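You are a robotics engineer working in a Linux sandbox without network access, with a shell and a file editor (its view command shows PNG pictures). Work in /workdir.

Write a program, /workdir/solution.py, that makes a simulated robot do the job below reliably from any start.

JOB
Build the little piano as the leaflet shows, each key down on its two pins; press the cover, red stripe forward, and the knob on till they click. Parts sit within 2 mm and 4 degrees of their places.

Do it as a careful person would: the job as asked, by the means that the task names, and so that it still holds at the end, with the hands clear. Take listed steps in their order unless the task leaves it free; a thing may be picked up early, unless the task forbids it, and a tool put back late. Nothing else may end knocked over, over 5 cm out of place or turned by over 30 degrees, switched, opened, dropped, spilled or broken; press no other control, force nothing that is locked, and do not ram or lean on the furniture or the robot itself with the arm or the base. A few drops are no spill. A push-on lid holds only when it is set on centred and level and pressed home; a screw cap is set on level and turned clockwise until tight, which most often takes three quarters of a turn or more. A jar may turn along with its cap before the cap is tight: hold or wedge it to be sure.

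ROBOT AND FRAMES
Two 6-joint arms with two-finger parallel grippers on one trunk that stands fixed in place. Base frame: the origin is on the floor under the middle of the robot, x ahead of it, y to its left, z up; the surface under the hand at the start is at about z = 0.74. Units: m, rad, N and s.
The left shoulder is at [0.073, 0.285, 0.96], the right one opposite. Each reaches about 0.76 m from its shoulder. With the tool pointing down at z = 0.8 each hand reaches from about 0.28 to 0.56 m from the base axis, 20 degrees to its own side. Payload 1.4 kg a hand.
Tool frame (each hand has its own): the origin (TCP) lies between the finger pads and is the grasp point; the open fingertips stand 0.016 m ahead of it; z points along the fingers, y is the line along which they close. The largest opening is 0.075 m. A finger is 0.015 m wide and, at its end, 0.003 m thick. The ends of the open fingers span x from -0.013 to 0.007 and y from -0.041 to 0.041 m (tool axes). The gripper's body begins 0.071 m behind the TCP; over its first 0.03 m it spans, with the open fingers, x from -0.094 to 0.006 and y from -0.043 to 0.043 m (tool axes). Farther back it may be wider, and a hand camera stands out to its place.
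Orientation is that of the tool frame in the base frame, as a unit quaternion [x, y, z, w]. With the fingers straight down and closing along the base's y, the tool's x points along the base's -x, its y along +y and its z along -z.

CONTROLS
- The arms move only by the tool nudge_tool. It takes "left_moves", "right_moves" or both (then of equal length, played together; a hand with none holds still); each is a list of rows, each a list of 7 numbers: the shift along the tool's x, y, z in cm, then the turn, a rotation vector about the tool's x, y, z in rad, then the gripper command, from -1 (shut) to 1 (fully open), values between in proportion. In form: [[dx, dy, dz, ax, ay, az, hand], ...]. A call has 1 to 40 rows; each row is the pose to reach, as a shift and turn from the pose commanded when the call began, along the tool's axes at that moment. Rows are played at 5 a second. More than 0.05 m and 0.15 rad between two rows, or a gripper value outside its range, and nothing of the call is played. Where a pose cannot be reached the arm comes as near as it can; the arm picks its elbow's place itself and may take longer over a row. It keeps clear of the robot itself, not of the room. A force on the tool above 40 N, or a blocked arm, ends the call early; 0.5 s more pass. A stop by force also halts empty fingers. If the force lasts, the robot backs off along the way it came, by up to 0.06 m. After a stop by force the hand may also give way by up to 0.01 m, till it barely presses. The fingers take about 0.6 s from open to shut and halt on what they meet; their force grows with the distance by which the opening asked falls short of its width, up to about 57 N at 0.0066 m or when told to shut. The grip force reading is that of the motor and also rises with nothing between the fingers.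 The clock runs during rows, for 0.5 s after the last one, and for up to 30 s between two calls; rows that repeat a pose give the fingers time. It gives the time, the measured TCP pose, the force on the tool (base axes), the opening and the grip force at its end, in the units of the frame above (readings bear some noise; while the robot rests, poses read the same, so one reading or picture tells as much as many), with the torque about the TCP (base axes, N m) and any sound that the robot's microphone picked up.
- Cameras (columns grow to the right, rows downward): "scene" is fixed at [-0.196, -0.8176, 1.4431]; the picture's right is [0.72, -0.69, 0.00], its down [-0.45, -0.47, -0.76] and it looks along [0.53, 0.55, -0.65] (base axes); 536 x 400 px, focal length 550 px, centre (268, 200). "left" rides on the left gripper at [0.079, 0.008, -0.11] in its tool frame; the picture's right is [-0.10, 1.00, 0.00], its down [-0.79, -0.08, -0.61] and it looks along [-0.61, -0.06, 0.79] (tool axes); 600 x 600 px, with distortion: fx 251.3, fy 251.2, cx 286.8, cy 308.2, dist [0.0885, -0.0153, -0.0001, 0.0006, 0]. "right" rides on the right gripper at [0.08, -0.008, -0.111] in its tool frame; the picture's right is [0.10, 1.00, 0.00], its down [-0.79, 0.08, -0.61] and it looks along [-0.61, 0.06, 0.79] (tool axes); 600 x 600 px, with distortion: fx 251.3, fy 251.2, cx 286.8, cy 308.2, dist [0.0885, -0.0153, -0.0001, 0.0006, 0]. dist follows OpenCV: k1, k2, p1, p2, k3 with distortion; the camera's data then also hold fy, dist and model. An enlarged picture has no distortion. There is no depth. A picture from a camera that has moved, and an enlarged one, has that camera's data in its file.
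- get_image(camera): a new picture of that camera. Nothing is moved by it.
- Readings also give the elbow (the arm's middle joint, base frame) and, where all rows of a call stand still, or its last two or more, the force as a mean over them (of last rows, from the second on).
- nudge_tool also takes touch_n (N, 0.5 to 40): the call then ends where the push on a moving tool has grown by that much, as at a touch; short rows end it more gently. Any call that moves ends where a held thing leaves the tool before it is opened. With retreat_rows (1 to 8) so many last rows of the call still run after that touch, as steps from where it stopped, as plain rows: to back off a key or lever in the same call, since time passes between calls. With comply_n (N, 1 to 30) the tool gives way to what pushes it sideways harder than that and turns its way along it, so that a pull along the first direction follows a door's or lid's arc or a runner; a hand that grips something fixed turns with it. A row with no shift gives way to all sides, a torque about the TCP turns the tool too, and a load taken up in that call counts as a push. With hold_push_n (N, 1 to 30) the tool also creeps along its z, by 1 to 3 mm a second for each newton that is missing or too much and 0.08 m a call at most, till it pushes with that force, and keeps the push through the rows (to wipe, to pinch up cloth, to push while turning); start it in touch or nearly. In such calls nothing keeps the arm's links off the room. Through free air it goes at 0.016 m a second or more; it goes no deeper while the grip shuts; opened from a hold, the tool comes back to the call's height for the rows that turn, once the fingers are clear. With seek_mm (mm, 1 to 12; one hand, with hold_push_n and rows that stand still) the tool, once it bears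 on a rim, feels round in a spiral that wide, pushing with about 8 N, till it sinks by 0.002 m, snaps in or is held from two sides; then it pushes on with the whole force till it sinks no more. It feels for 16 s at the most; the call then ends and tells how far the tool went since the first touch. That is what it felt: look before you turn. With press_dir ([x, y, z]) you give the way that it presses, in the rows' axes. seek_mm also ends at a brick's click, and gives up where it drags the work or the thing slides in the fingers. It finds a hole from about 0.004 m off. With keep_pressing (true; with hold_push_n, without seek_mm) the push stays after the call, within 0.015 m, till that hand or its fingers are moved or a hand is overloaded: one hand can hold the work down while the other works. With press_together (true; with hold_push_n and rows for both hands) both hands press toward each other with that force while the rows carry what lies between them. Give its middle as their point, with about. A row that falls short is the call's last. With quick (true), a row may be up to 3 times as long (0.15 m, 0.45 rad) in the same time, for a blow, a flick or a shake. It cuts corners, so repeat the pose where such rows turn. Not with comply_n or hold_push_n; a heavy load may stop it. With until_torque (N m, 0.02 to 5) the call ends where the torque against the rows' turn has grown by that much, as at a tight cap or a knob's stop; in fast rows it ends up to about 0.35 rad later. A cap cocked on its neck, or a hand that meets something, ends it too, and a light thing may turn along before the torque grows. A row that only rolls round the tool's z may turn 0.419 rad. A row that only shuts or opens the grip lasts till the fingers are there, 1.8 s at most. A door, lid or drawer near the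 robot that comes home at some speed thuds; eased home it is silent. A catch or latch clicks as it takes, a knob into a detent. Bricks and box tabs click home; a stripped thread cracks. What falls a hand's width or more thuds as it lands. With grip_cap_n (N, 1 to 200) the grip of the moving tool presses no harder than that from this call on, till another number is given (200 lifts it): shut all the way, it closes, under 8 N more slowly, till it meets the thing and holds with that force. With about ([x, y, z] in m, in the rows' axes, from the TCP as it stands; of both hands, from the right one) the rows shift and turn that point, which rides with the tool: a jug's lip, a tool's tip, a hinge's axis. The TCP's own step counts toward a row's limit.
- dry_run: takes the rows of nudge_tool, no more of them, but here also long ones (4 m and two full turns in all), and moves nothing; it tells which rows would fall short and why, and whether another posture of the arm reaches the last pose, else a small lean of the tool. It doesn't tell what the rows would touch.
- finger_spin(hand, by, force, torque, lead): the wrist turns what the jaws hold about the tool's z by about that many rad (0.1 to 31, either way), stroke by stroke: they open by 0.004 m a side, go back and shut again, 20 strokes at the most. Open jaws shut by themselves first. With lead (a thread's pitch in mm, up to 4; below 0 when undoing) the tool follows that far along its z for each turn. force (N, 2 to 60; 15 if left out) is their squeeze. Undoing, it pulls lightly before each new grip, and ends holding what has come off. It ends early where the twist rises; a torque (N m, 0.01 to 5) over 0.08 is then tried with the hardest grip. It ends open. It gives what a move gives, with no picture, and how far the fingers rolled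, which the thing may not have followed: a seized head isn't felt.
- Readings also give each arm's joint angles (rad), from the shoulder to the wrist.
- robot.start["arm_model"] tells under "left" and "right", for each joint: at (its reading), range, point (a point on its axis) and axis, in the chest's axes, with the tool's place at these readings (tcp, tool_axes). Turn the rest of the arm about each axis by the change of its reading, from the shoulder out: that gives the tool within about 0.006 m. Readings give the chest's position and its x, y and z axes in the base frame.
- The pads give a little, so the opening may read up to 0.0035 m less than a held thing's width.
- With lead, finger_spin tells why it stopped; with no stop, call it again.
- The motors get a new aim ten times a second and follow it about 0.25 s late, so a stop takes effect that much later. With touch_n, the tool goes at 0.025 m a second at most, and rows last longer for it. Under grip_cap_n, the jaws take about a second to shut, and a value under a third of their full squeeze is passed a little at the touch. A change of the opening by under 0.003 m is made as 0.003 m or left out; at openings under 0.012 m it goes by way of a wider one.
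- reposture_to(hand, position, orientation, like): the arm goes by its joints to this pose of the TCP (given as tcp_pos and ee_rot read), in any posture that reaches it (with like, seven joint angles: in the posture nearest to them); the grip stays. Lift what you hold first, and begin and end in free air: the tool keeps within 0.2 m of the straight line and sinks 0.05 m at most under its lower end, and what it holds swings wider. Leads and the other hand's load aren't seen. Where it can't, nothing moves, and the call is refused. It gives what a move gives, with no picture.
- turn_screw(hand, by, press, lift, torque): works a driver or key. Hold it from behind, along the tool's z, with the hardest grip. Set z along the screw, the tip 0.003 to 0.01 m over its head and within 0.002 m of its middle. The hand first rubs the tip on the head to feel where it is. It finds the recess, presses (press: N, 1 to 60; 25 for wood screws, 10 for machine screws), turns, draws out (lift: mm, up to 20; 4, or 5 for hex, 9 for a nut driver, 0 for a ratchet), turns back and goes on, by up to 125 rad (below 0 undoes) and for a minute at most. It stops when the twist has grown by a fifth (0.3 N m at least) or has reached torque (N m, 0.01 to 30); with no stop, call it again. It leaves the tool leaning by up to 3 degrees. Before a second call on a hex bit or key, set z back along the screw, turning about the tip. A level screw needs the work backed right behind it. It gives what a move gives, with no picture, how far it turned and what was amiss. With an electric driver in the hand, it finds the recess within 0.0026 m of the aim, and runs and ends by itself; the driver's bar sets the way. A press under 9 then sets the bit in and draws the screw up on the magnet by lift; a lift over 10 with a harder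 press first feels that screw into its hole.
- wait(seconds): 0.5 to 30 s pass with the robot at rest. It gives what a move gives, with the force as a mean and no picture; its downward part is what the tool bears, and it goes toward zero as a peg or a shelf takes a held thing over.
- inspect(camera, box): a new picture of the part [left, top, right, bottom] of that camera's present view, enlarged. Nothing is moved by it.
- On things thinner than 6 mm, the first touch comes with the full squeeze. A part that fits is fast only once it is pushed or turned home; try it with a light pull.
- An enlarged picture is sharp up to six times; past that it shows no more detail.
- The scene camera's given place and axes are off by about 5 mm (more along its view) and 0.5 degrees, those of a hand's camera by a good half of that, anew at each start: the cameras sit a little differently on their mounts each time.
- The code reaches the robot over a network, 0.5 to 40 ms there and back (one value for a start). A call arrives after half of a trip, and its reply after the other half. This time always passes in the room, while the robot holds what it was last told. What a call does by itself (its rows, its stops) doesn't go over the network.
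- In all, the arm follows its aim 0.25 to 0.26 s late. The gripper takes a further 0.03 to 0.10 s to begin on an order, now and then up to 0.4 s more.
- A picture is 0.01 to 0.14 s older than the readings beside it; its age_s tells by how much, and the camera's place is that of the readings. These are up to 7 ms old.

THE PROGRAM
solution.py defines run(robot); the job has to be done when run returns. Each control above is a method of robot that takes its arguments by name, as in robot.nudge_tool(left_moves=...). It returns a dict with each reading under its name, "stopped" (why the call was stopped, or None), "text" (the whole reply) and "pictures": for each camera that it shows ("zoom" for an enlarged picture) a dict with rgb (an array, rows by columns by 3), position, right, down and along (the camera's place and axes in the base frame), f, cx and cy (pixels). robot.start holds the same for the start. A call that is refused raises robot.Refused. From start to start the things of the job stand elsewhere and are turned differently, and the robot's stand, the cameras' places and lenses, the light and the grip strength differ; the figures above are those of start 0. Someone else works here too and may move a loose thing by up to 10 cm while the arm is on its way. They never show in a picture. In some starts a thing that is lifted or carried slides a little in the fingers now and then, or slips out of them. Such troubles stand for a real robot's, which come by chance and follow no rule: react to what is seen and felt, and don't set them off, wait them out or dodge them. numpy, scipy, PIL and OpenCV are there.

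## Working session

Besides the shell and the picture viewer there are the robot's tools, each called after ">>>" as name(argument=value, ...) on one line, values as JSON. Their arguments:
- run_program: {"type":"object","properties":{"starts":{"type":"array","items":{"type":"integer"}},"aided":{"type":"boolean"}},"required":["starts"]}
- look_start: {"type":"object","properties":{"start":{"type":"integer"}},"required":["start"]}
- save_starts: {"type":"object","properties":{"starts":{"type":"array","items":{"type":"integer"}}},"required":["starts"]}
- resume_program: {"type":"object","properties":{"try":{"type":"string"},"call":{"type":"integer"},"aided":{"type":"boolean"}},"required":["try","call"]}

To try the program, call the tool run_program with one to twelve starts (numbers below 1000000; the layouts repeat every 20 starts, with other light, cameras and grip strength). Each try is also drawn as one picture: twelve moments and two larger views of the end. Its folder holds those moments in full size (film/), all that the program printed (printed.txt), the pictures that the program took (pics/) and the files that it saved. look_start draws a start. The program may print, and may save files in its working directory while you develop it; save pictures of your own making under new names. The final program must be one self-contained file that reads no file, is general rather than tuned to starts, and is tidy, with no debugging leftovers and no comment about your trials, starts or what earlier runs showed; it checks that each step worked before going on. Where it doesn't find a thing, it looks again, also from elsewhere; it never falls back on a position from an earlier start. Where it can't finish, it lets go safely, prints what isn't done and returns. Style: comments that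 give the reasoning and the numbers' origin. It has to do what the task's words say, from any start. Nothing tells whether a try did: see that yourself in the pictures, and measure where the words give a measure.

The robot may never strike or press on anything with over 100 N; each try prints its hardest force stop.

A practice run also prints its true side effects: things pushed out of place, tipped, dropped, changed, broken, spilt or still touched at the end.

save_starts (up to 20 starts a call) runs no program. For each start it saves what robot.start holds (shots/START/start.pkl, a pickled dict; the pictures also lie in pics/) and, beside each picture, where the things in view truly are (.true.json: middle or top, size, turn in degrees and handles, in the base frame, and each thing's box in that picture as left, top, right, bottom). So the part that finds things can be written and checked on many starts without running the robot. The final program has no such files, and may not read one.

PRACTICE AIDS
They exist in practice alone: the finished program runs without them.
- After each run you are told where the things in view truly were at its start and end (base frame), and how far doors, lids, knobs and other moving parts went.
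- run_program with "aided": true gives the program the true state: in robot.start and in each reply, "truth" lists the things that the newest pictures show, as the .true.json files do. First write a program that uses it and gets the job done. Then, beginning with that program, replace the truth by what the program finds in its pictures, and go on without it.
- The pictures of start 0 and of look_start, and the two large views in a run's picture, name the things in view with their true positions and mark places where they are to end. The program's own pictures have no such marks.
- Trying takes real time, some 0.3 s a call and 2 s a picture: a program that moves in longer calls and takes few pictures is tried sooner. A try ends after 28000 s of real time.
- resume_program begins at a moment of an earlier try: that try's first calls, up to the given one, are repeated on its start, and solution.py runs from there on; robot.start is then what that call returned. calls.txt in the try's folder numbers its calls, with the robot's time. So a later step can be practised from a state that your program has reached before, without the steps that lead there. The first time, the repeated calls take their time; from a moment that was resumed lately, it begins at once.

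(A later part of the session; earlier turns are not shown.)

```bash
cd /workdir; cat src/b_pic.py src/c_fit.py src/f_look.py
```

```text
# ----------------------------------------------------------------------------------------
# Pictures
# ----------------------------------------------------------------------------------------

class Picture:
    """One picture with its lens. Points are given in the camera's frame."""

    def __init__(self, data):
        self.rgb = np.ascontiguousarray(data["rgb"][..., :3]).astype(np.float32)
        self.size = np.array(self.rgb.shape[1::-1])
        self.focal = np.array([data["f"], data.get("fy", data["f"])])
        self.centre = np.array([data["cx"], data["cy"]]) - 0.5    # pixels count from their middles
        self.dist = data.get("dist")
        self.scale = max(1., data["f"] / 251)       # its enlargement

    def pixels(self, points):
        depth = np.maximum(points[..., 2], 1e-3)
        x, y = np.clip(points[..., 0] / depth, -2, 2), np.clip(points[..., 1] / depth, -2, 2)
        if self.dist is not None:
            k1, k2, p1, p2, k3 = self.dist
            r2 = np.minimum(x * x + y * y, 4)
            k = 1 + r2 * (k1 + r2 * (k2 + r2 * k3))
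            x, y = (x * k + 2 * p1 * x * y + p2 * (r2 + 2 * x * x),
                    y * k + p1 * (r2 + 2 * y * y) + 2 * p2 * x * y)
        return np.stack([x, y], -1) * self.focal + self.centre

    def inside(self, pixels, margin):
        return ((pixels > margin) & (pixels < self.size - 1 - margin)).all(-1)

    def colours(self, pixels):
        pixels = pixels.astype(np.float32)
        return cv2.remap(self.rgb, pixels[..., 0], pixels[..., 1], cv2.INTER_LINEAR,
                         borderMode=cv2.BORDER_REPLICATE)


# ----------------------------------------------------------------------------------------
# Finding the pose of a known shape from its edges
# ----------------------------------------------------------------------------------------

# The things' usual colours in the hand cameras. Only the steps between them are looked for,
# so the light may differ. FLOOR is whatever a thing lies on, and is read from the picture.
COLOURS = np.array([
    (0, 0, 0), (52, 78, 125), (140, 42, 46), (52, 115, 62), (215, 213, 205), (36, 34, 33),
    (205, 105, 45), (200, 62, 62), (40, 40, 40), (40, 38, 36), (40, 38, 36),
    (175, 72, 70), (198, 127, 82), (214, 190, 75), (88, 143, 92), (82, 156, 168), (74, 93, 166),
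    (126, 78, 161)], float)
FLOOR, BLUE, FELT, BOARD, WHITE, BLACK, ORANGE, STRIPE, GRIPPER, CAP, GLOSS, NOTE = range(12)
SIDE_SHADE = 0.6            # upright faces get about this share of the light
# Brightness and two colour differences; brightness counts half, since shadows change it too.
OPPONENT = np.array([[0.29, 0.29, 0.29], [0.71, -0.71, 0], [0.41, 0.41, -0.82]]).T


def tone(rgb):
    return np.log(rgb + 12) @ OPPONENT


def tint(rgb):
    """The colour differences alone, in which a lamp's white reflection does not show."""
    return rgb @ (OPPONENT * [0, 0.025, 0.025])


def box(x0, x1, y0, y1, z0, z1):
    return np.array([(x, y, z) for x in (x0, x1) for y in (y0, y1) for z in (z0, z1)], float)


def drum(x, y, radius, z0, z1, sides=12):
    """An upright prism whose sides touch the circle."""
    angles, r = np.arange(sides) * 2 * math.pi / sides, radius / math.cos(math.pi / sides)
    return np.array([(x + r * math.cos(a), y + r * math.sin(a), z) for a in angles for z in (z0, z1)])


class Shape:
    """A thing made of convex solids, with points spread along their edges."""

    def __init__(self, step):
        self.step, self.solids, self.edges = step, [], np.zeros((0, 10))

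    def add(self, corners, colour, rounded=0., edges="all"):
        """Adds the hull of corners, grown by rounded. edges: "all", "top" or "none"."""
        hull = ConvexHull(corners)
        normals = [hull.equations[:, :3]]
        top = corners[:, 2].max() - 1e-6
        rows = [self.edges]
        for i, neighbours in enumerate(hull.neighbors):
            for k, j in enumerate(neighbours):
                n1, n2 = hull.equations[i, :3], hull.equations[j, :3]
                if j < i or n1 @ n2 > 0.9999:
                    continue
                a, b = corners[np.delete(hull.simplices[i], k)]
                if rounded:
                    normals.append([unit(n1 + n2)])
                if edges == "all" or edges == "top" and min(a[2], b[2]) > top:
                    length = np.linalg.norm(b - a)      # short edges tell much, so they get more points
                    count = max(1, round(length / self.step), min(10, round(2 * length / self.step)))
                    rows.append([[*(a + (b - a) * t), *unit(b - a), *unit(n1 + n2), rounded]
                                 for t in (np.arange(count) + 0.5) / count])
        normals = np.unique(np.vstack(normals).round(6), axis=0)
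        paints = 2 * colour + ((normals[:, 2] < 0.5) & (not rounded) & (edges == "all"))
        reach = (corners @ normals.T).max(0) + rounded
        self.solids.append((corners + rounded * np.sign(corners - corners.mean(0)), normals, reach, paints))
        self.edges = np.vstack(rows)
        return self

    @property
    def corners(self):
        return np.vstack([solid[0] for solid in self.solids])


def merged(body):
    """One shape for the search, from a list of (shape, shift)."""
    whole = Shape(1.)
    whole.solids = [(corners + P[:3, 3], normals, reach + normals @ P[:3, 3], paints)
                    for shape, P in body for corners, normals, reach, paints in shape.solids]
    return whole


def cast(scene, points):
    """Depth and paint of what the camera sees towards each point; scene: (shape, pose) pairs."""
    rays = points / points[:, 2:]
    u, v = rays[:, 0].copy(), rays[:, 1].copy()
    depth, paint = np.full(len(rays), 1e9), np.full(len(rays), 2 * FLOOR)
    for shape, T in scene:
        eye = inv(T)[:3, 3]
        for corners, normals, reach, paints in shape.solids:
            c = apply(T, corners)
            if c[:, 2].max() < 1:
                continue
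            i = np.arange(len(rays))
            if c[:, 2].min() > 1:
                c = c[:, :2] / c[:, 2:]
                low, high = c.min(0), c.max(0)
                i = i[(u > low[0]) & (u < high[0]) & (v > low[1]) & (v < high[1])]
                if not len(i):
                    continue
            slope = rays[i] @ (T[:3, :3] @ normals.T) + 1e-12
            t = (reach - normals @ eye) / slope
            entries = np.where(slope < 0, t, -1e9)
            entry = entries.max(1)
            hit = (entry < np.where(slope > 0, t, 1e9).min(1)) & (entry > 0) & (entry < depth[i])
            depth[i[hit]], paint[i[hit]] = entry[hit], paints[entries[hit].argmax(1)]
    return depth, paint


class EdgeMatch:
    """Where the edges that a body should show lie in one picture.

    body is a list of (shape, pose in the body) and T its pose in the camera; others are the
    things around it. Each edge is looked for up to reach pixels to either side.
    """

    def __init__(self, picture, body, T, others, reach):
        placed = [(shape, T @ P) for shape, P in body]
        X, along, out, radius = (np.vstack(column) for column in zip(*[
            (apply(P, s.edges[:, :3]), s.edges[:, 3:6] @ P[:3, :3].T, s.edges[:, 6:9] @ P[:3, :3].T,
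             s.edges[:, 9:]) for s, P in placed]))
        across = unit(np.cross(along, X))
        across *= np.where((across * out).sum(1) < 0, -1, 1)[:, None]
        X = X + radius * across             # the outline of a rounded edge
        i = np.flatnonzero((X[:, 2] > 25) & picture.inside(picture.pixels(X), 8))

        # An edge counts if nothing hides it and each of its sides shows one paint for 3 pixels.
        pixel = X[i, 2:] / picture.focal[0]
        near, far = np.maximum(1.2 * pixel, 0.4) * across[i], np.maximum(3 * pixel, 0.8) * across[i]
        depth, paint = cast(placed + others, np.vstack([X[i] + d for d in (0, -near, near, -far, far)]))
        paint = paint.reshape(5, -1)
        clean = ((depth[:len(i)] > X[i, 2] - 1.5 - 2 * radius[i, 0]) & (paint[1] != paint[2])
                 & (paint[1] == paint[3]) & (paint[2] == paint[4]))
        i, inner, outer = i[clean], paint[1, clean], paint[2, clean]
        self.expected, self.index, self.facing, self.found = 0, i[:0], np.zeros((0, 2)), np.zeros(0, bool)
        self.rows, self.offsets, self.points = np.zeros((0, 6)), np.zeros(0), np.zeros((0, 3))
        if len(i) < 3:
            return
        X, along, across = X[i], along[i], across[i]
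        at = picture.pixels(X)
        tangent = picture.pixels(X + along) - at
        normal = unit(tangent[:, ::-1] * [-1, 1])
        gain = ((picture.pixels(X + 0.2 * across) - at) * normal).sum(1) / 0.2      # pixels per mm
        normal, gain = normal * np.sign(gain)[:, None], np.abs(gain)
        tangent = unit(tangent) * np.clip(0.4 * np.linalg.norm(tangent, axis=1), 0.5, 2)[:, None]
        steps = np.arange(-int(reach) - 5., int(reach) + 6)
        line = at[:, None] + normal[:, None] * steps[:, None]
        profile = sum(picture.colours(line + k * tangent[:, None]) for k in (-2, -1, 0, 1, 2)) / 5

        tones, t = tone(np.stack([COLOURS, SIDE_SHADE * COLOURS], 1).reshape(-1, 3)), tone(profile)
        wanted = tones[inner] - tones[outer]
        glossy = np.isin([inner // 2, outer // 2], (GLOSS, CAP))
        on_floor = outer == 2 * FLOOR
        if on_floor.any():
            floor = t[:, -2:].mean(1)
            floor[np.linalg.norm(tones[inner] - floor, axis=1) < 0.3] = np.median(floor[on_floor], axis=0)
            wanted[on_floor] = (tones[inner] - floor)[on_floor]
            # A sharp's faces mirror lamps and floor and may be of any grey: its outline is where
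            # the floor's colour ends.
            outline = on_floor & glossy[0]
            unlike = np.linalg.norm((t - floor[:, None])[outline], axis=2, keepdims=True)
            t[outline], wanted[outline] = np.tanh(unlike / 0.4) * [0.4, 0, 0], (0.4, 0, 0)
        contrast = np.linalg.norm(wanted, axis=1)

        seen = (t[:, :-4] + t[:, 1:-3] - t[:, 3:-1] - t[:, 4:]) / 2
        strength = (seen * unit(wanted)[:, None]).sum(2)
        # Any step will do at its other edges, but they lie so close that the search has to be narrow.
        shiny = (glossy.all(0) | np.isin([inner, outer], (2 * GLOSS, 2 * CAP)).any(0)) & ~on_floor
        strength[shiny], contrast[shiny] = np.linalg.norm(seen[shiny], axis=2), 0.7 * (reach < 3.5 * picture.scale ** 0.7)
        peak = (strength[:, 3:-3] >= strength[:, 2:-4]) & (strength[:, 3:-3] >= strength[:, 4:-2])
        likeness = np.maximum(strength / (np.linalg.norm(seen, axis=2) + 1e-6), 0)
        merit = (np.minimum(strength / (0.5 * contrast[:, None] + 1e-6), 1) * likeness ** 2)[:, 3:-3] * peak
        best = (merit * (1 - 0.4 * (steps[5:-5] / (reach + 1)) ** 2)).argmax(1)
        n = np.arange(len(i))
        usable = contrast > 0.3
        found = usable & (merit[n, best] > 0.3)
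        # A fold may not show at all, nor a key's shaded or mirroring side against a tray.
        faint = (inner // 2 == outer // 2) | glossy.all(0) | np.isin(inner, (2 * WHITE + 1, 2 * GLOSS + 1))
        usable &= found | ~faint

        # To a fraction of a pixel: the middle of the slope between the two colours.
        window = profile[n[:, None], best[:, None] + np.arange(2, 9)]
        level = (window * (window[:, :2].sum(1) - window[:, -2:].sum(1))[:, None]).sum(2)
        slope = np.maximum(level[:, :-1] - level[:, 1:], 0) ** 2
        offsets = steps[5:-5][best] + slope @ np.arange(-2.5, 3) / (slope.sum(1) + 1e-9)

        points, across = apply(inv(T), X), across @ T[:3, :3]
        self.rows = (gain[:, None] * np.hstack([across, np.cross(points, across)]))[found]
        self.offsets, self.points, self.index = offsets[found], points[found], i[found]
        self.facing = unit(across[usable, :2]) ** 2
        self.expected, self.at, self.normal, self.found = usable.sum(), at[usable], normal[usable], found[usable]


class Fit:
    """The pose in the camera at which a body's edges fit the pictures best.

    guess is where it is thought to be; spread tells how well (mm along and rad about the body's
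    axes, at the point pivot). The search narrows by the steps of reaches, given in pixels of
    the plain view.
    """

    def __init__(self, pictures, body, guess, spread, others, reaches, pivot=(0, 0, 0), start=None):
        centre = shift(*pivot)
        body = [(shape, inv(centre) @ P) for shape, P in body]
        prior = np.diag(1 / np.array(spread, float) ** 2)
        guess = guess @ centre
        T = guess if start is None else start @ centre
        for reach in reaches:
            self.matches = [EdgeMatch(p, body, T, others, reach * p.scale ** min(1, 0.3 + reach / 8))
                            for p in pictures]
            reach *= max(p.scale for p in pictures) ** min(1, 0.3 + reach / 8)
            rows = np.vstack([m.rows for m in self.matches])
            offsets = np.concatenate([m.offsets for m in self.matches])
            pull, move = prior @ untwist(inv(T) @ guess), np.zeros(6)
            # Errors along an edge go together, so that a point is worth about one pixel.
            for scale in np.geomspace(reach, max(0.45, reach / 6), 6):
                weights = 1 / (1 + ((offsets - rows @ move) / scale) ** 2) ** 2 / max(1., reach / 3) ** 2
                information = rows.T @ (rows * weights[:, None]) + prior
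                move = np.linalg.solve(information, rows.T @ (weights * offsets) + pull)
            T = T @ twist(move)
        self.pose, self.covariance = T @ inv(centre), np.linalg.inv(information)
        # A long thing fits along its sides wherever it is slid, so the score is the share of
        # edge points met among those across x or among those across y, whichever is less.
        facing = np.vstack([m.facing for m in self.matches])
        met = np.concatenate([m.found for m in self.matches])
        met[met] = np.abs(offsets - rows @ move) < np.maximum(1.2, 0.35 * np.linalg.norm(rows[:, :3], axis=1))
        self.shares = facing[met].sum(0) / (facing.sum(0) + 4)
        self.score, self.support = self.shares.min(), (facing[met].sum(0) * self.shares)


class Pattern:
    """How a shape looks from above on a plain floor, to be searched for at every turn."""

    def __init__(self, shape, cell, turns, span=2 * math.pi, border=9., look=tone):
        self.look = look
        low, high = shape.corners.min(0), shape.corners.max(0)
        self.middle, self.size, self.cell = (low + high) / 2, (high - low) / 2, cell
        self.yaws = np.arange(turns) * span / turns
        n = math.ceil((np.linalg.norm((high - low)[:2]) / 2 + border) / cell)
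        grid = np.stack(np.meshgrid(*[np.arange(-n, n + 1.) * cell] * 2, [0]), -1).reshape(-1, 3)
        colours = COLOURS.copy()
        colours[FLOOR] = (135, 128, 98)
        self.kernels = []
        for yaw in self.yaws:
            T = turn(x=math.pi) @ shift(z=-5000) @ turn(z=yaw) @ shift(*-self.middle)
            paint = cast([(shape, T)], grid * [1, -1, 1] + [0, 0, 5000])[1].reshape(2 * n + 1, -1)
            disc = cv2.getStructuringElement(cv2.MORPH_ELLIPSE, (2 * round(border / cell) + 1,) * 2)
            mask = cv2.dilate((paint > 1).astype(np.float32), disc)
            look = cv2.GaussianBlur(self.look(colours[paint // 2]).astype(np.float32), (0, 0), 1.)
            look = (look - look[mask > 0].mean(0)) * mask[..., None]
            self.kernels.append((mask, look / np.linalg.norm(look)))

    def search(self, picture, camera, blockers, centre, radius, count, least):
        """The best places within radius of the floor's point centre, by normalised correlation.

        Gives (score, pose) pairs, in the frame in which camera and centre are given.
        """
        extent = radius + self.cell * (len(self.kernels[0][0]) // 2)
        ticks = np.arange(-extent, extent, self.cell)
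        world = np.stack(np.meshgrid(ticks, ticks, [self.middle[2]]), -1)[:, :, 0] + centre
        points = apply(inv(camera), world)
        pixels = picture.pixels(points)
        seen = (points[..., 2] > 40) & picture.inside(pixels, 1)
        seen[seen] = cast(blockers, points[seen])[1] == 2 * FLOOR
        if seen.sum() < 100:
            return []
        look = self.look(picture.colours(pixels)).astype(np.float32)
        look[~seen] = np.median(look[seen], axis=0)
        look = cv2.GaussianBlur(look - look[seen].mean(0), (0, 0), 0.8)
        stack = np.dstack([look, (look ** 2).sum(2)])
        scores = []
        for mask, kernel in self.kernels:
            sums = cv2.filter2D(stack, -1, mask, borderType=cv2.BORDER_CONSTANT)
            energy = sums[..., 3] - (sums[..., :3] ** 2).sum(2) / mask.sum()
            product = sum(cv2.filter2D(look[..., c], -1, kernel[..., c], borderType=cv2.BORDER_CONSTANT)
                          for c in range(3))
            scores.append(product / np.sqrt(np.maximum(energy, 0) + 0.01 * mask.sum()))
        best, which = np.max(scores, axis=0), np.argmax(scores, axis=0)
        best[~seen | (np.hypot(ticks, ticks[:, None]) > radius)] = 0
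        places = []
        while len(places) < count and best.max() > least:
            at = np.unravel_index(best.argmax(), best.shape)
            T = flat(*world[at], self.yaws[which[at]]) @ shift(*-self.middle)
            places.append((best[at], T))
            local = apply(inv(T), world) - self.middle
            best[(np.abs(local[..., :2]) < np.maximum(0.8 * self.size[:2], 11)).all(2)] = 0
        return places


# ----------------------------------------------------------------------------------------
# Looking
# ----------------------------------------------------------------------------------------

WIDE, NARROW = (12, 8, 5, 3, 2), (5, 3, 2)      # search widths of a fit, in pixels
GOOD, FAIR = 0.55, 0.4                          # true fits meet well over half of their edges
WHITE_BAR = Pattern(Shape(9.).add(box(-8, 8, -88, 77, 0, 16), WHITE), 3., 45, math.pi)
DARK_BAR = Shape(9.).add(box(-7, 7, -39, 77, 0, 24), BLACK)
PATTERNS = [(WHITE_BAR, WHITES), (Pattern(COVER.shape, 4., 60), [COVER]), (Pattern(KNOB.shape, 3., 1), [KNOB]),
            (Pattern(DARK_BAR, 3., 36, math.pi, look=tint), [SHARP]), (Pattern(DARK_BAR, 3., 36, math.pi), [SHARP])]


def reversed_pose(part, T):
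    return T @ shift(*part.middle) @ turn(z=math.pi) @ shift(*-part.middle)


def covers(shape, T, point, margin):
    """Whether point lies over the outline of shape at T, grown by margin."""
    local = apply(inv(T), point)[..., :2]
    return ((local > shape.corners.min(0)[:2] - margin) & (local < shape.corners.max(0)[:2] + margin)).all(-1)


def hue(rgb):
    red_green, yellow_blue = rgb @ OPPONENT[:, 1:]
    return math.atan2(yellow_blue, red_green)


class Sighting:
    """A loose part that was seen. lead tells by how much it fitted better than the other way round."""

    def __init__(self, part, T, score):
        self.part, self.pose, self.score, self.lead, self.views = part, T, score, 1., 1
        self.rim, self.prised = 0., 0       # the contrast of a tray's rim under it; how often it was prised off that

    @property
    def middle(self):
        return apply(self.pose, self.part.middle)

    @property
    def outline(self):
        """Points all over the floor that it covers."""
        return apply(self.pose, self.part.outline)[:, :2]

    @property
    def ends(self):
        return apply(self.pose, self.part.middle + np.outer([-0.45, 0.45], self.part.long_axis * self.part.size))


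class View:
    """What a hand camera shows from where it stands. Poses are in the base frame."""

    def __init__(self, arm):
        self.arm, self.camera, self.picture = arm, arm.camera, arm.picture()
        self.hand = [(shape, inv(arm.mount) @ P) for shape, P in gripper(arm.width)]

    def blockers(self, others):
        return self.hand + [(shape, inv(self.camera) @ P) for shape, P in others]

    def pixels(self, points):
        return self.picture.pixels(apply(inv(self.camera), points))

    def shows(self, points):
        local = apply(inv(self.camera), points)
        return (self.picture.inside(self.pixels(points), 6) & (local[:, 2] > 25)
                & (cast(self.hand, local)[0] > local[:, 2]))

    def close_up(self, points, margin=14):
        """An enlarged picture of the part of the view that holds points."""
        pixels = np.clip(self.pixels(points), 0, 600)
        half = np.clip(np.ptp(pixels, axis=0).max() / 2 + margin, 50, 220)
        middle = np.clip((pixels.min(0) + pixels.max(0)) / 2, half, 600 - half)
        return self.arm.enlarged(np.r_[middle - half, middle + half])

    def fit(self, body, guess, spread, others=(), reaches=WIDE, starts=(np.eye(4),), pivot=(0, 0, 0), pictures=None):
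        """The best of the fits that begin at guess moved by each of starts."""
        others, guess = self.blockers(others), inv(self.camera) @ guess
        best = None
        for start in starts:
            fit = Fit(pictures or [self.picture], body, guess, spread, others, reaches, pivot, guess @ start)
            if best is None or fit.score > best.score:
                best = fit
            if best.score > 0.85:
                break
        best.seen, best.pose = best.pose, self.camera @ best.pose
        return best

    def search(self, pattern, point, radius, count, least, others=()):
        return [T for _, T in pattern.search(self.picture, self.camera, self.blockers(others),
                                             np.array([*point[:2], LEVEL]), radius, count, least)]

    def find_bed(self, body, point, radius, others=()):
        """The best fit of the bed, with what is on it, among the likely places near point."""
        starts = [shift(x) for x in (0, -10, 10)]
        places = self.search(Pattern(merged(body), 4., 48), point, radius, 2, 0.35, others)
        fits = [self.fit(body, T, [20, 20, 15, .08, .08, .1], others, (16, *WIDE), starts) for T in places]
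        return max((fit for fit in fits if fit.score > GOOD), key=lambda fit: fit.score, default=None)

    def read_label(self, T):
        """The white keys that may lie along the bar found at T, by their label, with their poses."""
        x, y = np.meshgrid(np.arange(-24., 25), np.arange(-110., 111))
        strip = self.picture.colours(self.pixels(apply(T, np.dstack([x, y + WHITE_BAR.middle[1], KEY_HEIGHT + 0 * x]))))
        r = np.hypot(*np.ogrid[-11:12, -11:12])
        disc, around = r < 7.5, (r > 8.5) & (r < 11)
        response = cv2.filter2D(strip.min(2), -1, around / around.sum() - disc / disc.sum())
        at = np.unravel_index(np.where((np.abs(y) > 40) & (np.abs(x) < 12), response, -999)[11:-11].argmax(),
                              (len(y) - 22, x.shape[1]))
        patch = strip[at[0]:at[0] + 23, at[1] - 11:at[1] + 12]
        colour = np.median(patch[disc & (r > 4.5)], axis=0) / (np.percentile(patch[r > 8.5], 80, axis=0) + 1)
        note = np.argmin([abs(wrap(hue(colour) - hue(c / COLOURS[WHITE]))) for c in COLOURS[NOTE:]])
        along = y[at[0] + 11, 0]
        label = T @ flat(x[0, at[1]], along + WHITE_BAR.middle[1], 0, math.pi * (along > 0))
        return [(key, label @ shift(-key.holes[1, 0], -LABEL_Y)) for key in WHITES[note::7]]

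    def fit_lying(self, part, guess, others=(), slides=(0,), pictures=None, reaches=WIDE):
        """Fits a part that lies about flat. A sharp's edges tell little of its height and tilt."""
        height, tilt = (2, 0.012) if part is SHARP else (3, 0.025)
        spread = np.r_[8 + 12 * part.long_axis[:2], height, tilt, tilt, 1e-3 if part.round else 0.08]
        starts = [shift(*slide * part.long_axis) for slide in slides]
        fit = self.fit(part.body, guess, spread, others, reaches, starts, part.middle, pictures)
        return Sighting(part, fit.pose, fit.score)

    def hole_darkness(self, picture, T):
        """How much darker than all around it a sharp at T is at its rear hole (log of brightness).

        A hole gives 0.15 or more, the other end less than 0.05.
        """
        x, y = np.meshgrid(np.arange(-9, 9.1, 0.5), np.arange(-12, 12.1, 0.5))
        points = apply(inv(self.camera) @ T, np.dstack([x, y + REAR_PIN, KEY_HEIGHT + 0 * x]))
        look = cv2.GaussianBlur(np.log(picture.colours(picture.pixels(points)).mean(2) + 12), (0, 0), 1.5)
        ring = [(round(7 * math.cos(a)), round(7 * math.sin(a))) for a in np.arange(8) * 45 * DEG]
        around = np.min([np.roll(look, step, (0, 1)) for step in ring], axis=0)
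        return max(0., (around - look)[(np.abs(x) < 2.6) & (np.abs(y) < 4.1)].max())

    def rim_steps(self, part, T, reach):
        """The colour steps along a key at T, around its rear hole, up to reach to its left and right."""
        x, y = np.meshgrid(np.arange(part.width / 2 + 2.5, reach), REAR_PIN + np.arange(-12, 7, 0.5))
        steps = []
        for side in (-1, 1):
            points = apply(T, np.dstack([side * x, y, RIM + 0 * x]))
            look = tone(self.picture.colours(self.pixels(points)))
            clear = cv2.erode(self.shows(points.reshape(-1, 3)).reshape(x.shape).astype(np.uint8), np.ones((9, 5)))
            steps.append(((look[6:] - look[:-6]) * clear[3:-3, :, None]).sum(1) / (clear[3:-3].sum(1)[:, None] + 1))
        return steps

    def rim_contrast(self, part, T):
        """How clearly one line runs in under a key's rear hole and out on its other side."""
        left, right = self.rim_steps(part, T, 30)
        return math.sqrt(max(0., *((left * np.roll(right, k, 0)).sum(1).max() for k in range(-4, 5))))

    def likely_slips(self, picture, T, pivot, most_swing):
        """Moves of a sharp at T that put its crosswise edges on steps in the picture; the best first.

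        Its long edges are no guide, since those of the slots behind it look just like them.
        """
        T = inv(self.camera) @ T
        edges = SHARP_PROFILE[cast([(SHARP.shape, T)], apply(T, SHARP_PROFILE))[0] > apply(T, SHARP_PROFILE)[:, 2] - 1]
        look = cv2.GaussianBlur(np.log(picture.rgb.mean(2) + 12), (0, 0), 2 * picture.scale, sigmaY=0.5 * picture.scale)
        steps = np.tanh(np.abs(np.gradient(look, axis=0)) * picture.scale / 0.15)
        slides = np.stack(np.meshgrid(0, np.arange(-14, 14, 0.3), np.arange(-8, 8, 0.4)), -1).reshape(-1, 3)
        merits, moves = [], []
        for angle in np.arange(-most_swing, most_swing + 0.005, 0.01):
            swing = shift(*pivot) @ turn(x=angle) @ shift(*-pivot)
            pixels = picture.pixels(apply(T, apply(swing, edges) + slides[:, None])).astype(np.float32)
            merit = cv2.remap(steps, pixels[..., 0], pixels[..., 1], cv2.INTER_LINEAR).sum(1) - 0.03 * np.abs(slides[:, 2])
            merits.append(merit.max())
            moves.append(shift(*slides[merit.argmax()]) @ swing)
        return [moves[i] for i in np.argsort(merits)[::-1] if merits[i] == max(merits[max(0, i - 2):i + 3])]

    def examine(self, part, guess, others, slides):
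        """Fits a part in a close-up. A sharp is tried both ways round; its hole shows its rear."""
        pictures = [self.close_up(apply(guess, part.shape.corners))]
        ways = [guess, reversed_pose(part, guess)] if part is SHARP else [guess]
        tried = [self.fit_lying(part, T, others, slides, pictures, (8, 6, 4, 3, 2)) for T in ways]
        seen = tried[0]
        if part is SHARP:
            merits = [self.hole_darkness(pictures[0], way.pose) + 0.3 * way.score for way in tried]
            seen = tried[np.argmax(merits)]
            seen.lead = np.ptp(merits)
        keep('examine', self, pictures, part.name, guess, seen.pose, [seen.score, seen.lead])  #D
        return seen

    def loose_parts(self, point, radius, wanted, others):
        """Sightings of the wanted parts that lie wholly in view within radius of point."""
        found, failed = [], []
        for pattern, parts in PATTERNS:
            if not any(part in wanted for part in parts):
                continue
            for T in self.search(pattern, point, radius, 9 if parts[0] in (SHARP, WHITES[0]) else 3, 0.45, others):
                middle = apply(T, pattern.middle)
                if (any(covers(seen.part.shape, seen.pose, middle, 2) for seen in found)
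                        or any(np.linalg.norm(middle - place) < 8 for place in failed)):
                    continue
                if parts is WHITES:
                    tried = [self.fit_lying(key, P, others) for key, P in self.read_label(T)]
                elif parts[0] is COVER:
                    tried = [self.fit_lying(COVER, P @ shift(y=dy), others, (0, -12, 12))       # seen aslant, it seems shifted
                             for P in (T, reversed_pose(COVER, T)) for dy in (0, -15, 15)]
                elif parts[0] is KNOB:
                    tried = [self.examine(KNOB, T, others, (0,))]
                elif self.shows(Sighting(SHARP, T, 0).ends).all():
                    tried = [self.examine(SHARP, T, others, (0, -10, 10))]
                else:
                    continue
                seen = max(tried, key=lambda seen: seen.score)
                if seen.score > GOOD and self.shows(seen.ends).all():
                    if not any(covers(other.part.shape, other.pose, seen.middle, 2) for other in found):
                        found.append(seen)
                elif parts[0] is SHARP:
                    failed.append(middle)
        return found
```

```bash
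cd /workdir; grep -n "pick B" -A14 runs/042_start38/log.txt | cut -c1-420 | sed -n 1,45p; grep CHECKPOINT runs/042_start38/log.txt; cat dev/lg.py
```

```text
231: 423 pick B right back0 pitch0 slant-6 cost0.3 room 20.00
232- 429    again 0.09 1.00 [ 1.7  6.6  0.1  0.   0.  -4.4] 742.63
233- 431 survey [ 205.7 -223.5] {} top C86/100 B89/100
234- 433 survey [ 198.3 -246.2] {'distance': 280.0} top C86/100 B90/100
235: 433 pick B right back0 pitch0 slant-6 cost0.3 room 20.00
236- 436    again 0.93 1.00 [ 1.8 -0.1 -0.5 -0.1 -0.6  0.1] 741.57
237- 436    rim 0.02
238- 437 PLAY right None None 31.80 ['t: 542.1', "right hand out of reach, approached as far as the arm can: row 4 (row 4: the arm would meet the robot's body; short by 0.007 m and 0.017 rad)", "right joints allow a turn about the tool's z of: [0.0, -3.142]", 'head pan, tilt: [0.145, 1.141]'] [ 0.  -0.1  2.7  0.6  0.   1.6] {'stopped': None, 't': 542.1, 'right hand out of reach, approached as far as the arm can': "ro
239- 437    land [ 1.4  0.7 15. ] [ 0.2 -4.2  6.7 -3.   3.7  0.2] 153
240- 439    closer 0.93 [ 1.2 -1.1  0.6  0.1 -0.2  0.3]
241- 439 PLAY right None None 31.80 ['t: 543.6', "right hand out of reach, approached as far as the arm can: row 1 (row 1: the arm would meet the robot's body; short by 0.004 m and 0.017 rad)", "right joints allow a turn about the tool's z of: [0.0, -3.142]", 'head pan, tilt: [0.145, 1.141]'] [ 0.  -0.1  2.7  0.6  0.   1.6] {'stopped': None, 't': 543.6, 'right hand out of reach, approached as far as the arm can': "ro
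242- 439    at pick [ 2.4 -0.5 30.4]
243- 439 PLAY right None None 31.80 ['t: 545.0', "right hand out of reach, approached as far as the arm can: row 1 (row 1: the arm would meet the robot's body; short by 0.006 m and 0.017 rad)", "right joints allow a turn about the tool's z of: [0.0, -3.142]", 'head pan, tilt: [0.145, 1.141]'] [ 0.  -0.1  2.7  0.6  0.   1.6] {'stopped': None, 't': 545.0, 'right hand out of reach, approached as far as the arm can': "ro
244- 440 PLAY right None None 31.80 ['t: 547.1', "right hand out of reach, approached as far as the arm can: row 4 (row 4: the arm would meet the robot's body; short by 0.008 m and 0.035 rad)", "right joints allow a turn about the tool's z of: [0.0, -3.142]", 'head pan, tilt: [0.145, 1.141]'] [ 0.  -0.1  2.7  0.6  0.   1.6] {'stopped': None, 't': 547.1, 'right hand out of reach, approached as far as the arm can': "ro
245- 440    land [ 5.   0.4 15.9] [ 0.2 -4.2  6.7 -3.   3.7  0.2] 154
246- 441 PLAY right None None 31.80 ['t: 548.5', "right hand out of reach, approached as far as the arm can: row 1 (row 1: the arm would meet the robot's body; short by 0.004 m and 0.017 rad)", "right joints allow a turn about the tool's z of: [0.0, -3.142]", 'head pan, tilt: [0.145, 1.141]'] [ 0.  -0.1  2.7  0.6  0.   1.6] {'stopped': None, 't': 548.5, 'right hand out of reach, approached as far as the arm can': "ro
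247- 441    at pick [ 4.   0.1 31.7]
248- 441 PLAY right None None 31.80 ['t: 550.0', "right hand out of reach, approached as far as the arm can: row 1 (row 1: the arm would meet the robot's body; short by 0.005 m and 0.017 rad)", "right joints allow a turn about the tool's z of: [0.0, -3.142]", 'head pan, tilt: [0.145, 1.141]'] [ 0.  -0.1  2.7  0.6  0.   1.6] {'stopped': None, 't': 550.0, 'right hand out of reach, approached as far as the arm can': "ro
249- 442 PLAY right None None 31.80 ['t: 552.0', "right hand out of reach, approached as far as the arm can: row 4 (row 4: the arm would meet the robot's body; short by 0.009 m and 0.035 rad)", "right joints allow a turn about the tool's z of: [0.0, -3.142]", 'head pan, tilt: [0.145, 1.141]'] [ 0.  -0.1  2.7  0.6  0.   1.6] {'stopped': None, 't': 552.0, 'right hand out of reach, approached as far as the arm can': "ro
--
254: 445 pick B right back0 pitch0 slant-6 cost0.3 room 20.00
255- 447    again 0.93 1.00 [-0.8  0.5 -0.3 -0.2 -0.  -0.3] 741.87
256- 447    rim 0.01
257- 447 PLAY right None None 32.00 ['t: 564.7', "right hand out of reach, approached as far as the arm can: row 4 (row 4: the arm would meet the robot's body; short by 0.009 m and 0.035 rad)", "right joints allow a turn about the tool's z of: [0.0, -3.142]", 'head pan, tilt: [0.145, 1.141]'] [ 0.  -0.1  2.7  0.6  0.   1.6] {'stopped': None, 't': 564.7, 'right hand out of reach, approached as far as the arm can': "ro
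258- 448    land [ 3.2  0.7 17.5] [ 0.2 -4.2  6.7 -3.   3.7  0.2] 154
259- 449    closer 0.93 [ 0.7 -0.8  0.3  0.  -0.1  0.3]
260- 449 PLAY right None None 32.00 ['t: 566.2', "right hand out of reach, approached as far as the arm can: row 1 (row 1: the arm would meet the robot's body; short by 0.005 m and 0.017 rad)", "right joints allow a turn about the tool's z of: [0.0, -3.142]", 'head pan, tilt: [0.145, 1.141]'] [ 0.  -0.1  2.7  0.6  0.   1.6] {'stopped': None, 't': 566.2, 'right hand out of reach, approached as far as the arm can': "ro
261- 450    at pick [ 3.9 -0.7 32.9]
262- 450 PLAY right None None 32.00 ['t: 567.6', "right hand out of reach, approached as far as the arm can: row 1 (row 1: the arm would meet the robot's body; short by 0.004 m and 0.017 rad)", "right joints allow a turn about the tool's z of: [0.0, -3.142]", 'head pan, tilt: [0.145, 1.141]'] [ 0.  -0.1  2.7  0.6  0.   1.6] {'stopped': None, 't': 567.6, 'right hand out of reach, approached as far as the arm can': "ro
263- 451 PLAY right None None 32.00 ['t: 569.7', "right hand out of reach, approached as far as the arm can: row 4 (row 4: the arm would meet the robot's body; short by 0.007 m and 0.035 rad)", "right joints allow a turn about the tool's z of: [0.0, -3.142]", 'head pan, tilt: [0.145, 1.141]'] [ 0.  -0.1  2.7  0.6  0.   1.6] {'stopped': None, 't': 569.7, 'right hand out of reach, approached as far as the arm can': "ro
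264- 451    land [ 1.8 -0.5 15.6] [ 0.2 -4.2  6.7 -3.   3.7  0.2] 154
265- 451 PLAY right None None 32.00 ['t: 571.1', "right hand out of reach, approached as far as the arm can: row 1 (row 1: the arm would meet the robot's body; short by 0.007 m and 0.017 rad)", "right joints allow a turn about the tool's z of: [0.0, -3.142]", 'head pan, tilt: [0.145, 1.141]'] [ 0.  -0.1  2.7  0.6  0.   1.6] {'stopped': None, 't': 571.1, 'right hand out of reach, approached as far as the arm can': "ro
266- 451    at pick [ 1.6 -0.3 31.6]
267- 452 PLAY right None None 32.00 ['t: 572.6', "right hand out of reach, approached as far as the arm can: row 1 (row 1: the arm would meet the robot's body; short by 0.007 m and 0.017 rad)", "right joints allow a turn about the tool's z of: [0.0, -3.142]", 'head pan, tilt: [0.145, 1.141]'] [ 0.  -0.1  2.7  0.6  0.   1.6] {'stopped': None, 't': 572.6, 'right hand out of reach, approached as far as the arm can': "ro
268- 452 PLAY right None None 32.00 ['t: 574.6', "right hand out of reach, approached as far as the arm can: row 4 (row 4: the arm would meet the robot's body; short by 0.008 m and 0.035 rad)", "right joints allow a turn about the tool's z of: [0.0, -3.142]", 'head pan, tilt: [0.145, 1.141]'] [ 0.  -0.1  2.7  0.6  0.   1.6] {'stopped': None, 't': 574.6, 'right hand out of reach, approached as far as the arm can': "ro
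--
273: 455 pick B right back0 pitch0 slant-6 cost0.3 room 20.00
274- 457    again 0.93 1.00 [-0.9  0.7 -0.5 -0.  -0.  -0.3] 741.66
275- 457    rim 0.01
276- 457 PLAY right None None 32.00 ['t: 587.6', "right hand out of reach, approached as far as the arm can: row 4 (row 4: the arm would meet the robot's body; short by 0.007 m and 0.035 rad)", "right joints allow a turn about the tool's z of: [0.0, -3.142]", 'head pan, tilt: [0.145, 1.141]'] [ 0.  -0.1  2.7  0.6  0.   1.6] {'stopped': None, 't': 587.6, 'right hand out of reach, approached as far as the arm can': "ro
277- 458    land [ 1.1 -0.3 16.6] [ 0.2 -4.2  6.7 -3.   3.7  0.2] 155
278- 459    closer 0.93 [ 0.8 -0.3  0.2  0.   0.1  0.1]
279- 459 PLAY right None None 32.00 ['t: 589.1', "right hand out of reach, approached as far as the arm can: row 1 (row 1: the arm would meet the robot's body; short by 0.005 m and 0.017 rad)", "right joints allow a turn about the tool's z of: [0.0, -3.142]", 'head pan, tilt: [0.145, 1.141]'] [ 0.  -0.1  2.7  0.6  0.   1.6] {'stopped': None, 't': 589.1, 'right hand out of reach, approached as far as the arm can': "ro
280- 459    at pick [ 1.7 -0.5 32.4]
281- 460 PLAY right None None 32.00 ['t: 590.5', "right hand out of reach, approached as far as the arm can: row 1 (row 1: the arm would meet the robot's body; short by 0.006 m and 0.017 rad)", "right joints allow a turn about the tool's z of: [0.0, -3.142]", 'head pan, tilt: [0.145, 1.141]'] [ 0.  -0.1  2.7  0.6  0.   1.6] {'stopped': None, 't': 590.5, 'right hand out of reach, approached as far as the arm can': "ro
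 210 CHECKPOINT 137 stock
 230 CHECKPOINT 155 C
 271 CHECKPOINT 196 D
 293 CHECKPOINT 222 E
 324 CHECKPOINT 255 F
 353 CHECKPOINT 285 G
 394 CHECKPOINT 323 A
 423 CHECKPOINT 354 B
import sys,glob,re,numpy as np
# condensed log: one line per pick, with anomalies
def nums(s): return [float(x) for x in re.findall(r'-?\d+\.?\d*',s)]
for d in sorted(glob.glob('/workdir/runs/%s*'%sys.argv[1])):
    print('==',d.split('/')[-1]); row=''; prev=None; quiet=[]
    def flush():
        global row
        if row: print(row) if '!' in row or len(sys.argv)>2 else quiet.append(row.split()[0])
        row=''
    for l in open(d+'/log.txt'):
        l=l[5:].strip(); w=l.split()
        if not w: continue
        if w[0]=='pick': flush(); row=' '.join(w[1:-2]).replace('back','b').replace('pitch','p').replace('slant','s').replace('cost','c'); nh=0; ng=0
        elif w[0] in('again','closer'):
            if float(w[1])<0.6: row+=' !%s%s'%(w[0],w[1])
        elif w[0]=='at': 
            e=nums(l); row+=' z%.1f'%e[2]+('!' if abs(e[2])>2.5 or np.hypot(*e[:2])>4 else '')
        elif w[0]=='hold':
            e=nums(l)
            if min(e[:2])<55 or max(map(abs,e[4:7]))>4.5 or max(map(abs,e[7:]))>3: row+=' !hold%s'%(e[:2]+e[4:],)
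        elif w[0]=='holes': nh+=1; row+='.'+('!' if nh==7 else '')
        elif w[0]=='glide': ng+=1; row+=' G'+('!%s '%prev if ng>1 else ''); prev=nums(l)[:7]
        elif w[0]=='felt': row+=' f%.1f'%float(w[1])+('!' if abs(float(w[1]))>1.6 else '')
        elif w[0]=='pressed': row+=' P'+w[1]+('!' if w[1]!='1' else '')
        elif w[0]=='bed' and w[1] not in('at','view'):
            e=nums(l)
            if min(e[:2])<50: row+=' !bed%s'%e[:2]
        elif w[0]=='PLAY' and 'snap' not in l: row+=' !'+l[:150]
        elif w[0] in('SLIPPED','STUCK','set'): row+=' !'+l[:60]
        elif w[0]=='calibrated': print('cal',np.sort(nums(l.split(']')[0]))[[6,-2,-1]] if len(nums(l.split(']')[0]))>7 else l,end=' ')
        elif w[0]=='stroke': print('stroke',w[1],w[-2]+'/'+w[-1],end=' ')
        elif w[0]=='survey': row+=' S' if row else ''; print('s',end='') if not row else 0
        elif w[0]=='CHECKPOINT' and w[2]=='C': print()
    flush(); print('quiet:',len(quiet))
```

```bash
cd /workdir; cat dev/dv.py; grep -n "pick B" -A8 runs/042_start34/log.txt | cut -c1-330 | sed -n 1,12p; ls dev; tail -5 runs/042_start38/calls.txt | cut -c1-300
```

```text
from piano import *
import pickle,glob,json,time,sys
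from PIL import Image
np.set_printoptions(precision=2,suppress=True,linewidth=200)
def show(T): v=untwist(T); return np.r_[v[:3],np.degrees(v[3:])]
def rect(p,T,xr,yr,res=0.2,grid=10,gamma=1):
    X,Y=np.meshgrid(np.arange(xr[0],xr[1],res),np.arange(yr[1],yr[0],-res))
    uv=p.pixels(apply(T,np.stack([X,Y,X*0],-1))).astype(np.float32)
    im=np.clip(cv2.remap(p.rgb,uv[...,0],uv[...,1],cv2.INTER_CUBIC),0,255); im=(255*(im/255.)**gamma).astype(np.uint8)
    if grid:
        for x in np.arange(np.ceil(xr[0]/grid),xr[1]/grid)*grid:
            u=int(round((x-xr[0])/res)); im[::4,u:u+1]=(255,255,255); cv2.putText(im,'%g'%x,(u-10,10),0,0.36,(255,255,0),1)
        for y in np.arange(np.ceil(yr[0]/grid),yr[1]/grid)*grid:
            v=int(round((yr[1]-y)/res)); im[v:v+1,::4]=(255,255,255); cv2.putText(im,'%g'%y,(0,v+3),0,0.36,(255,255,0),1)
    return im
def mont(ims,cols=3,size=None,out='/workdir/view/a.png'):
    if size: ims=[cv2.resize(i,(size,int(size*i.shape[0]/i.shape[1])),interpolation=cv2.INTER_AREA) for i in ims]
    H=max(i.shape[0] for i in ims);W=max(i.shape[1] for i in ims); m=np.zeros((H*((len(ims)+cols-1)//cols),W*min(cols,len(ims)),3),np.uint8)
    for k,i in enumerate(ims): m[k//cols*H:k//cols*H+i.shape[0],k%cols*W:k%cols*W+i.shape[1]]=i
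    Image.fromarray(m).save(out)
def logs(pat='/workdir/runs/01[56]_*'):
    for d in sorted(glob.glob(pat)):
        start,log,tr=pickle.load(open(d+'/log.pkl','rb')); yield d.split('/')[-1],type('R',(),dict(start=start)),log,tr
def loadpic(path):
    p=json.load(open(path[:-4]+'.json')); p['rgb']=np.array(Image.open(path).convert('RGB')); P=Picture(p)
    U,_,V=np.linalg.svd(np.array([p['right'],p['down'],p['along']]).T); P.T=pose(U@V,np.array(p['position'])*1000); return P
def draw(p,m,scale=1,gamma=1):
    im=cv2.resize((255*(p.rgb/255)**gamma).astype(np.uint8),None,fx=scale,fy=scale,interpolation=cv2.INTER_CUBIC)
    if not m.expected: return im
    off=np.full(len(m.at),9.); off[m.found]=m.offsets
    for u,o in zip((m.at+.5)*scale-.5,off):
        cv2.circle(im,(int(u[0]*16),int(u[1]*16)),18,(0,255,0) if abs(o)<1 else (255,255,0) if o<9 else (255,0,255),-1,cv2.LINE_AA,4)
    return im
def truth_pose(t,origin=(0,0,0)):
    return flat(t['centre'][0]*1000,t['centre'][1]*1000,t['foot_top_z'][0]*1000,np.radians(t['yaw']))@shift(*origin)
from scipy.spatial import cKDTree
def edges_of(body):
    return np.vstack([np.hstack([apply(P,s.edges[:,:3]),s.edges[:,9:],np.abs(s.edges[:,3:6]@P[:3,:3].T)]) for s,P in body])
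def ba(build,P,free,obs,reaches,sig=3.,verbose=True):
    """obs: dict(items=[(pic,arg)],pose,guess,spread,pivot,others(arg,T)). build(P,arg)->body"""
    P0=dict(P); P=dict(P)
    for reach in reaches:
        cache={}
        def get(arg):
            if arg not in cache:
                b=build(P,arg); E=edges_of(b); D=[]
                for k in free:
                    E2=edges_of(build({**P,k:P[k]+1e-3},arg)); d,j=cKDTree(E2).query(E); D.append(np.where(d[:,None]<0.02,(E2[j]-E)[:,:4]/1e-3,0))
                cache[arg]=b,np.stack(D,-1) if D else np.zeros((len(E),4,0))
            return cache[arg]
        data=[]
        for o in obs:
            c=shift(*o.get('pivot',(0,0,0))); A=[];B=[];r=[]; o['ms']=[]
            for p,arg in o['items']:
                b,D=get(arg); m=EdgeMatch(p,[(s,inv(c)@T) for s,T in b],o['pose']@c,o['others'](arg,o['pose']) if 'others' in o else [],reach); o['ms'].append(m)
                A.append(m.rows); r.append(m.offsets); B.append(np.einsum('ni,nik->nk',m.rows[:,:3],D[m.index,:3])+np.linalg.norm(m.rows[:,:3],axis=1)[:,None]*D[m.index,3])
            pr=np.diag(1/np.array(o['spread'],float)**2)
            data.append([np.vstack(A),np.vstack(B),np.concatenate(r),pr,pr@untwist(inv(o['pose']@c)@o['guess']@c),np.zeros(6),c])
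        dq=np.zeros(len(free))
        for scale in np.geomspace(reach,max(0.5,reach/5),5):
            H=np.eye(len(free))/sig**2; g=np.array([P0[k]-P[k] for k in free])/sig**2; back=[]
            for A,B,r,pr,pull,mv,c in data:
                w=1/(1+((r-A@mv-B@dq)/scale)**2)**2/max(1,reach/3)**2/2; I=np.linalg.inv(A.T@(A*w[:,None])+pr); K=B.T@(A*w[:,None]); u=I@(A.T@(w*r)+pull)
                H+=B.T@(B*w[:,None])-K@I@K.T; g+=B.T@(w*r)-K@u; back.append((u,I@K.T))
            dq=np.linalg.solve(H,g) if len(free) else dq
            for d,(u,V) in zip(data,back): d[5]=u-V@dq
        res=[]
        for o,(A,B,r,pr,pull,mv,c) in zip(obs,data):
            o['pose']=o['pose']@c@twist(mv)@inv(c); e=r-A@mv-B@dq; res.append(e); o['score']=(np.abs(e)<1).sum()/(sum(m.expected for m in o['ms'])+1)
        for k,x in zip(free,dq): P[k]+=x
        if verbose: print(reach,'n',sum(map(len,res)),'med',np.median(np.abs(np.concatenate(res))).round(3),'score',np.mean([o['score'] for o in obs]).round(2))
    if len(free): print(', '.join('%s=%.2f(%.2f)'%(k,P[k],s) for k,s in zip(free,np.sqrt(np.diag(np.linalg.inv(H))))))
    return P
def kept(run):
    out=[]
    for tag,cam,mount,width,ps,*a in pickle.load(open(glob.glob('/workdir/runs/%s*/kept.pkl'%run)[0],'rb')):
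        if tag=='tau': continue
        P=[]
        for d in ps:
            p=Picture.__new__(Picture); p.__dict__.update(d); p.rgb=cv2.imdecode(d['rgb'],1).astype(np.float32); P.append(p)
        v=View.__new__(View); v.camera=cam; v.mount=mount; v.width=width; v.picture=P[0]; v.hand=[(s,inv(mount)@T) for s,T in gripper(width)]
        yield (tag,v,P,*a)
PARTS={p.name:p for p,_ in STEPS}
def state(run,call):
    return restore(Worker,Counted(None),open(glob.glob('/workdir/runs/%s*/state_%d.pkl'%(run,call))[0],'rb').read())
197: 396 pick B right back0 pitch0 slant-6 cost0.3 room 20.00
198- 399 PLAY right None None 75.00 ['t: 477.7', "right hand out of reach, approached as far as the arm can: row 18 (row 18: the arm would meet the robot's body; short by 0.006 m and 0.052 rad)", "right joints allow a turn about the tool's z of: [0.0, -3.142]"] [-0.2 -0.1  2.6  0.8 -0.   1.4] {'stopped': None, 't': 477.7, 'right
199- 401    again 0.93 1.00 [ 2.7 -0.5 -0.5 -0.2 -0.2  0.1] 742.74
200- 401    rim 0.03
201- 402 PLAY right None None 32.80 ['t: 482.1', "right hand out of reach, approached as far as the arm can: row 7 (row 7: the arm would meet the robot's body; short by 0.003 m and 0.0 rad)", "right joints allow a turn about the tool's z of: [0.0, -3.142]"] [-0.1 -0.   2.7  0.6 -0.   1.5] {'stopped': None, 't': 482.1, 'right han
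202- 402    land [-1.5 -0.4 11.5] [0. 0. 0. 0. 0. 0.] 167
203- 403    closer 0.93 [-0.3  0.3 -0.1  0.  -0.  -0.2]
204- 403 PLAY right None None 32.80 ['t: 483.8', "right hand out of reach, approached as far as the arm can: row 1 (row 1: the arm would meet the robot's body; short by 0.003 m and 0.017 rad)", "right joints allow a turn about the tool's z of: [0.0, -3.142]"] [-0.2 -0.   2.7  0.6 -0.   1.5] {'stopped': None, 't': 483.8, 'right h
205- 403    at pick [-3.4  0.2 26.7]
--
217: 409 pick B right back0 pitch0 slant-6 cost0.3 room 20.00
218- 411    again 0.93 1.00 [-0.6  0.2 -0.1 -0.  -0.2 -0.1] 742.59
__pycache__
bedba.pkl
bedba.py
bedba2.py
bedba3.pkl
bedba3.py
bedobs.pkl
bedviews.pkl
cal.pkl
dv.py
e1.py
e2.py
e3.py
ed.py
fine1.py
fing.pkl
kin.py
kincal.pkl
kincal.py
kincal2.py
kincal3.py
kincal4.py
last.py
lg.py
m1.py
mont.py
partobs.pkl
piano.py
piano_old.py
pic.py
reach.py
reach2.py
t1.py
t10.py
t11.py
t12.py
t13.py
t14.py
t15.py
t15b.py
t16.py
t17.py
t18.py
t19.py
t2.py
t20.py
t21.py
t22.py
t23.py
t24.py
t25.py
t26.py
t27.py
t28.py
t29.py
t3.py
t30.py
t31.py
t32.py
t33.py
t34.py
t35.py
t36.py
t37.py
t38.py
t39.py
t4.py
t40.py
t41.py
t42.py
t5.py
t6.py
t7.py
t8.py
t9.py
vis.py
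x.py
x1.py
x2.py
xh.py
650 789.5 s nudge_tool
651 791.1 s nudge_tool
652 792.4 s nudge_tool
653 793.3 s nudge_tool
654 798.0 s nudge_tool
```

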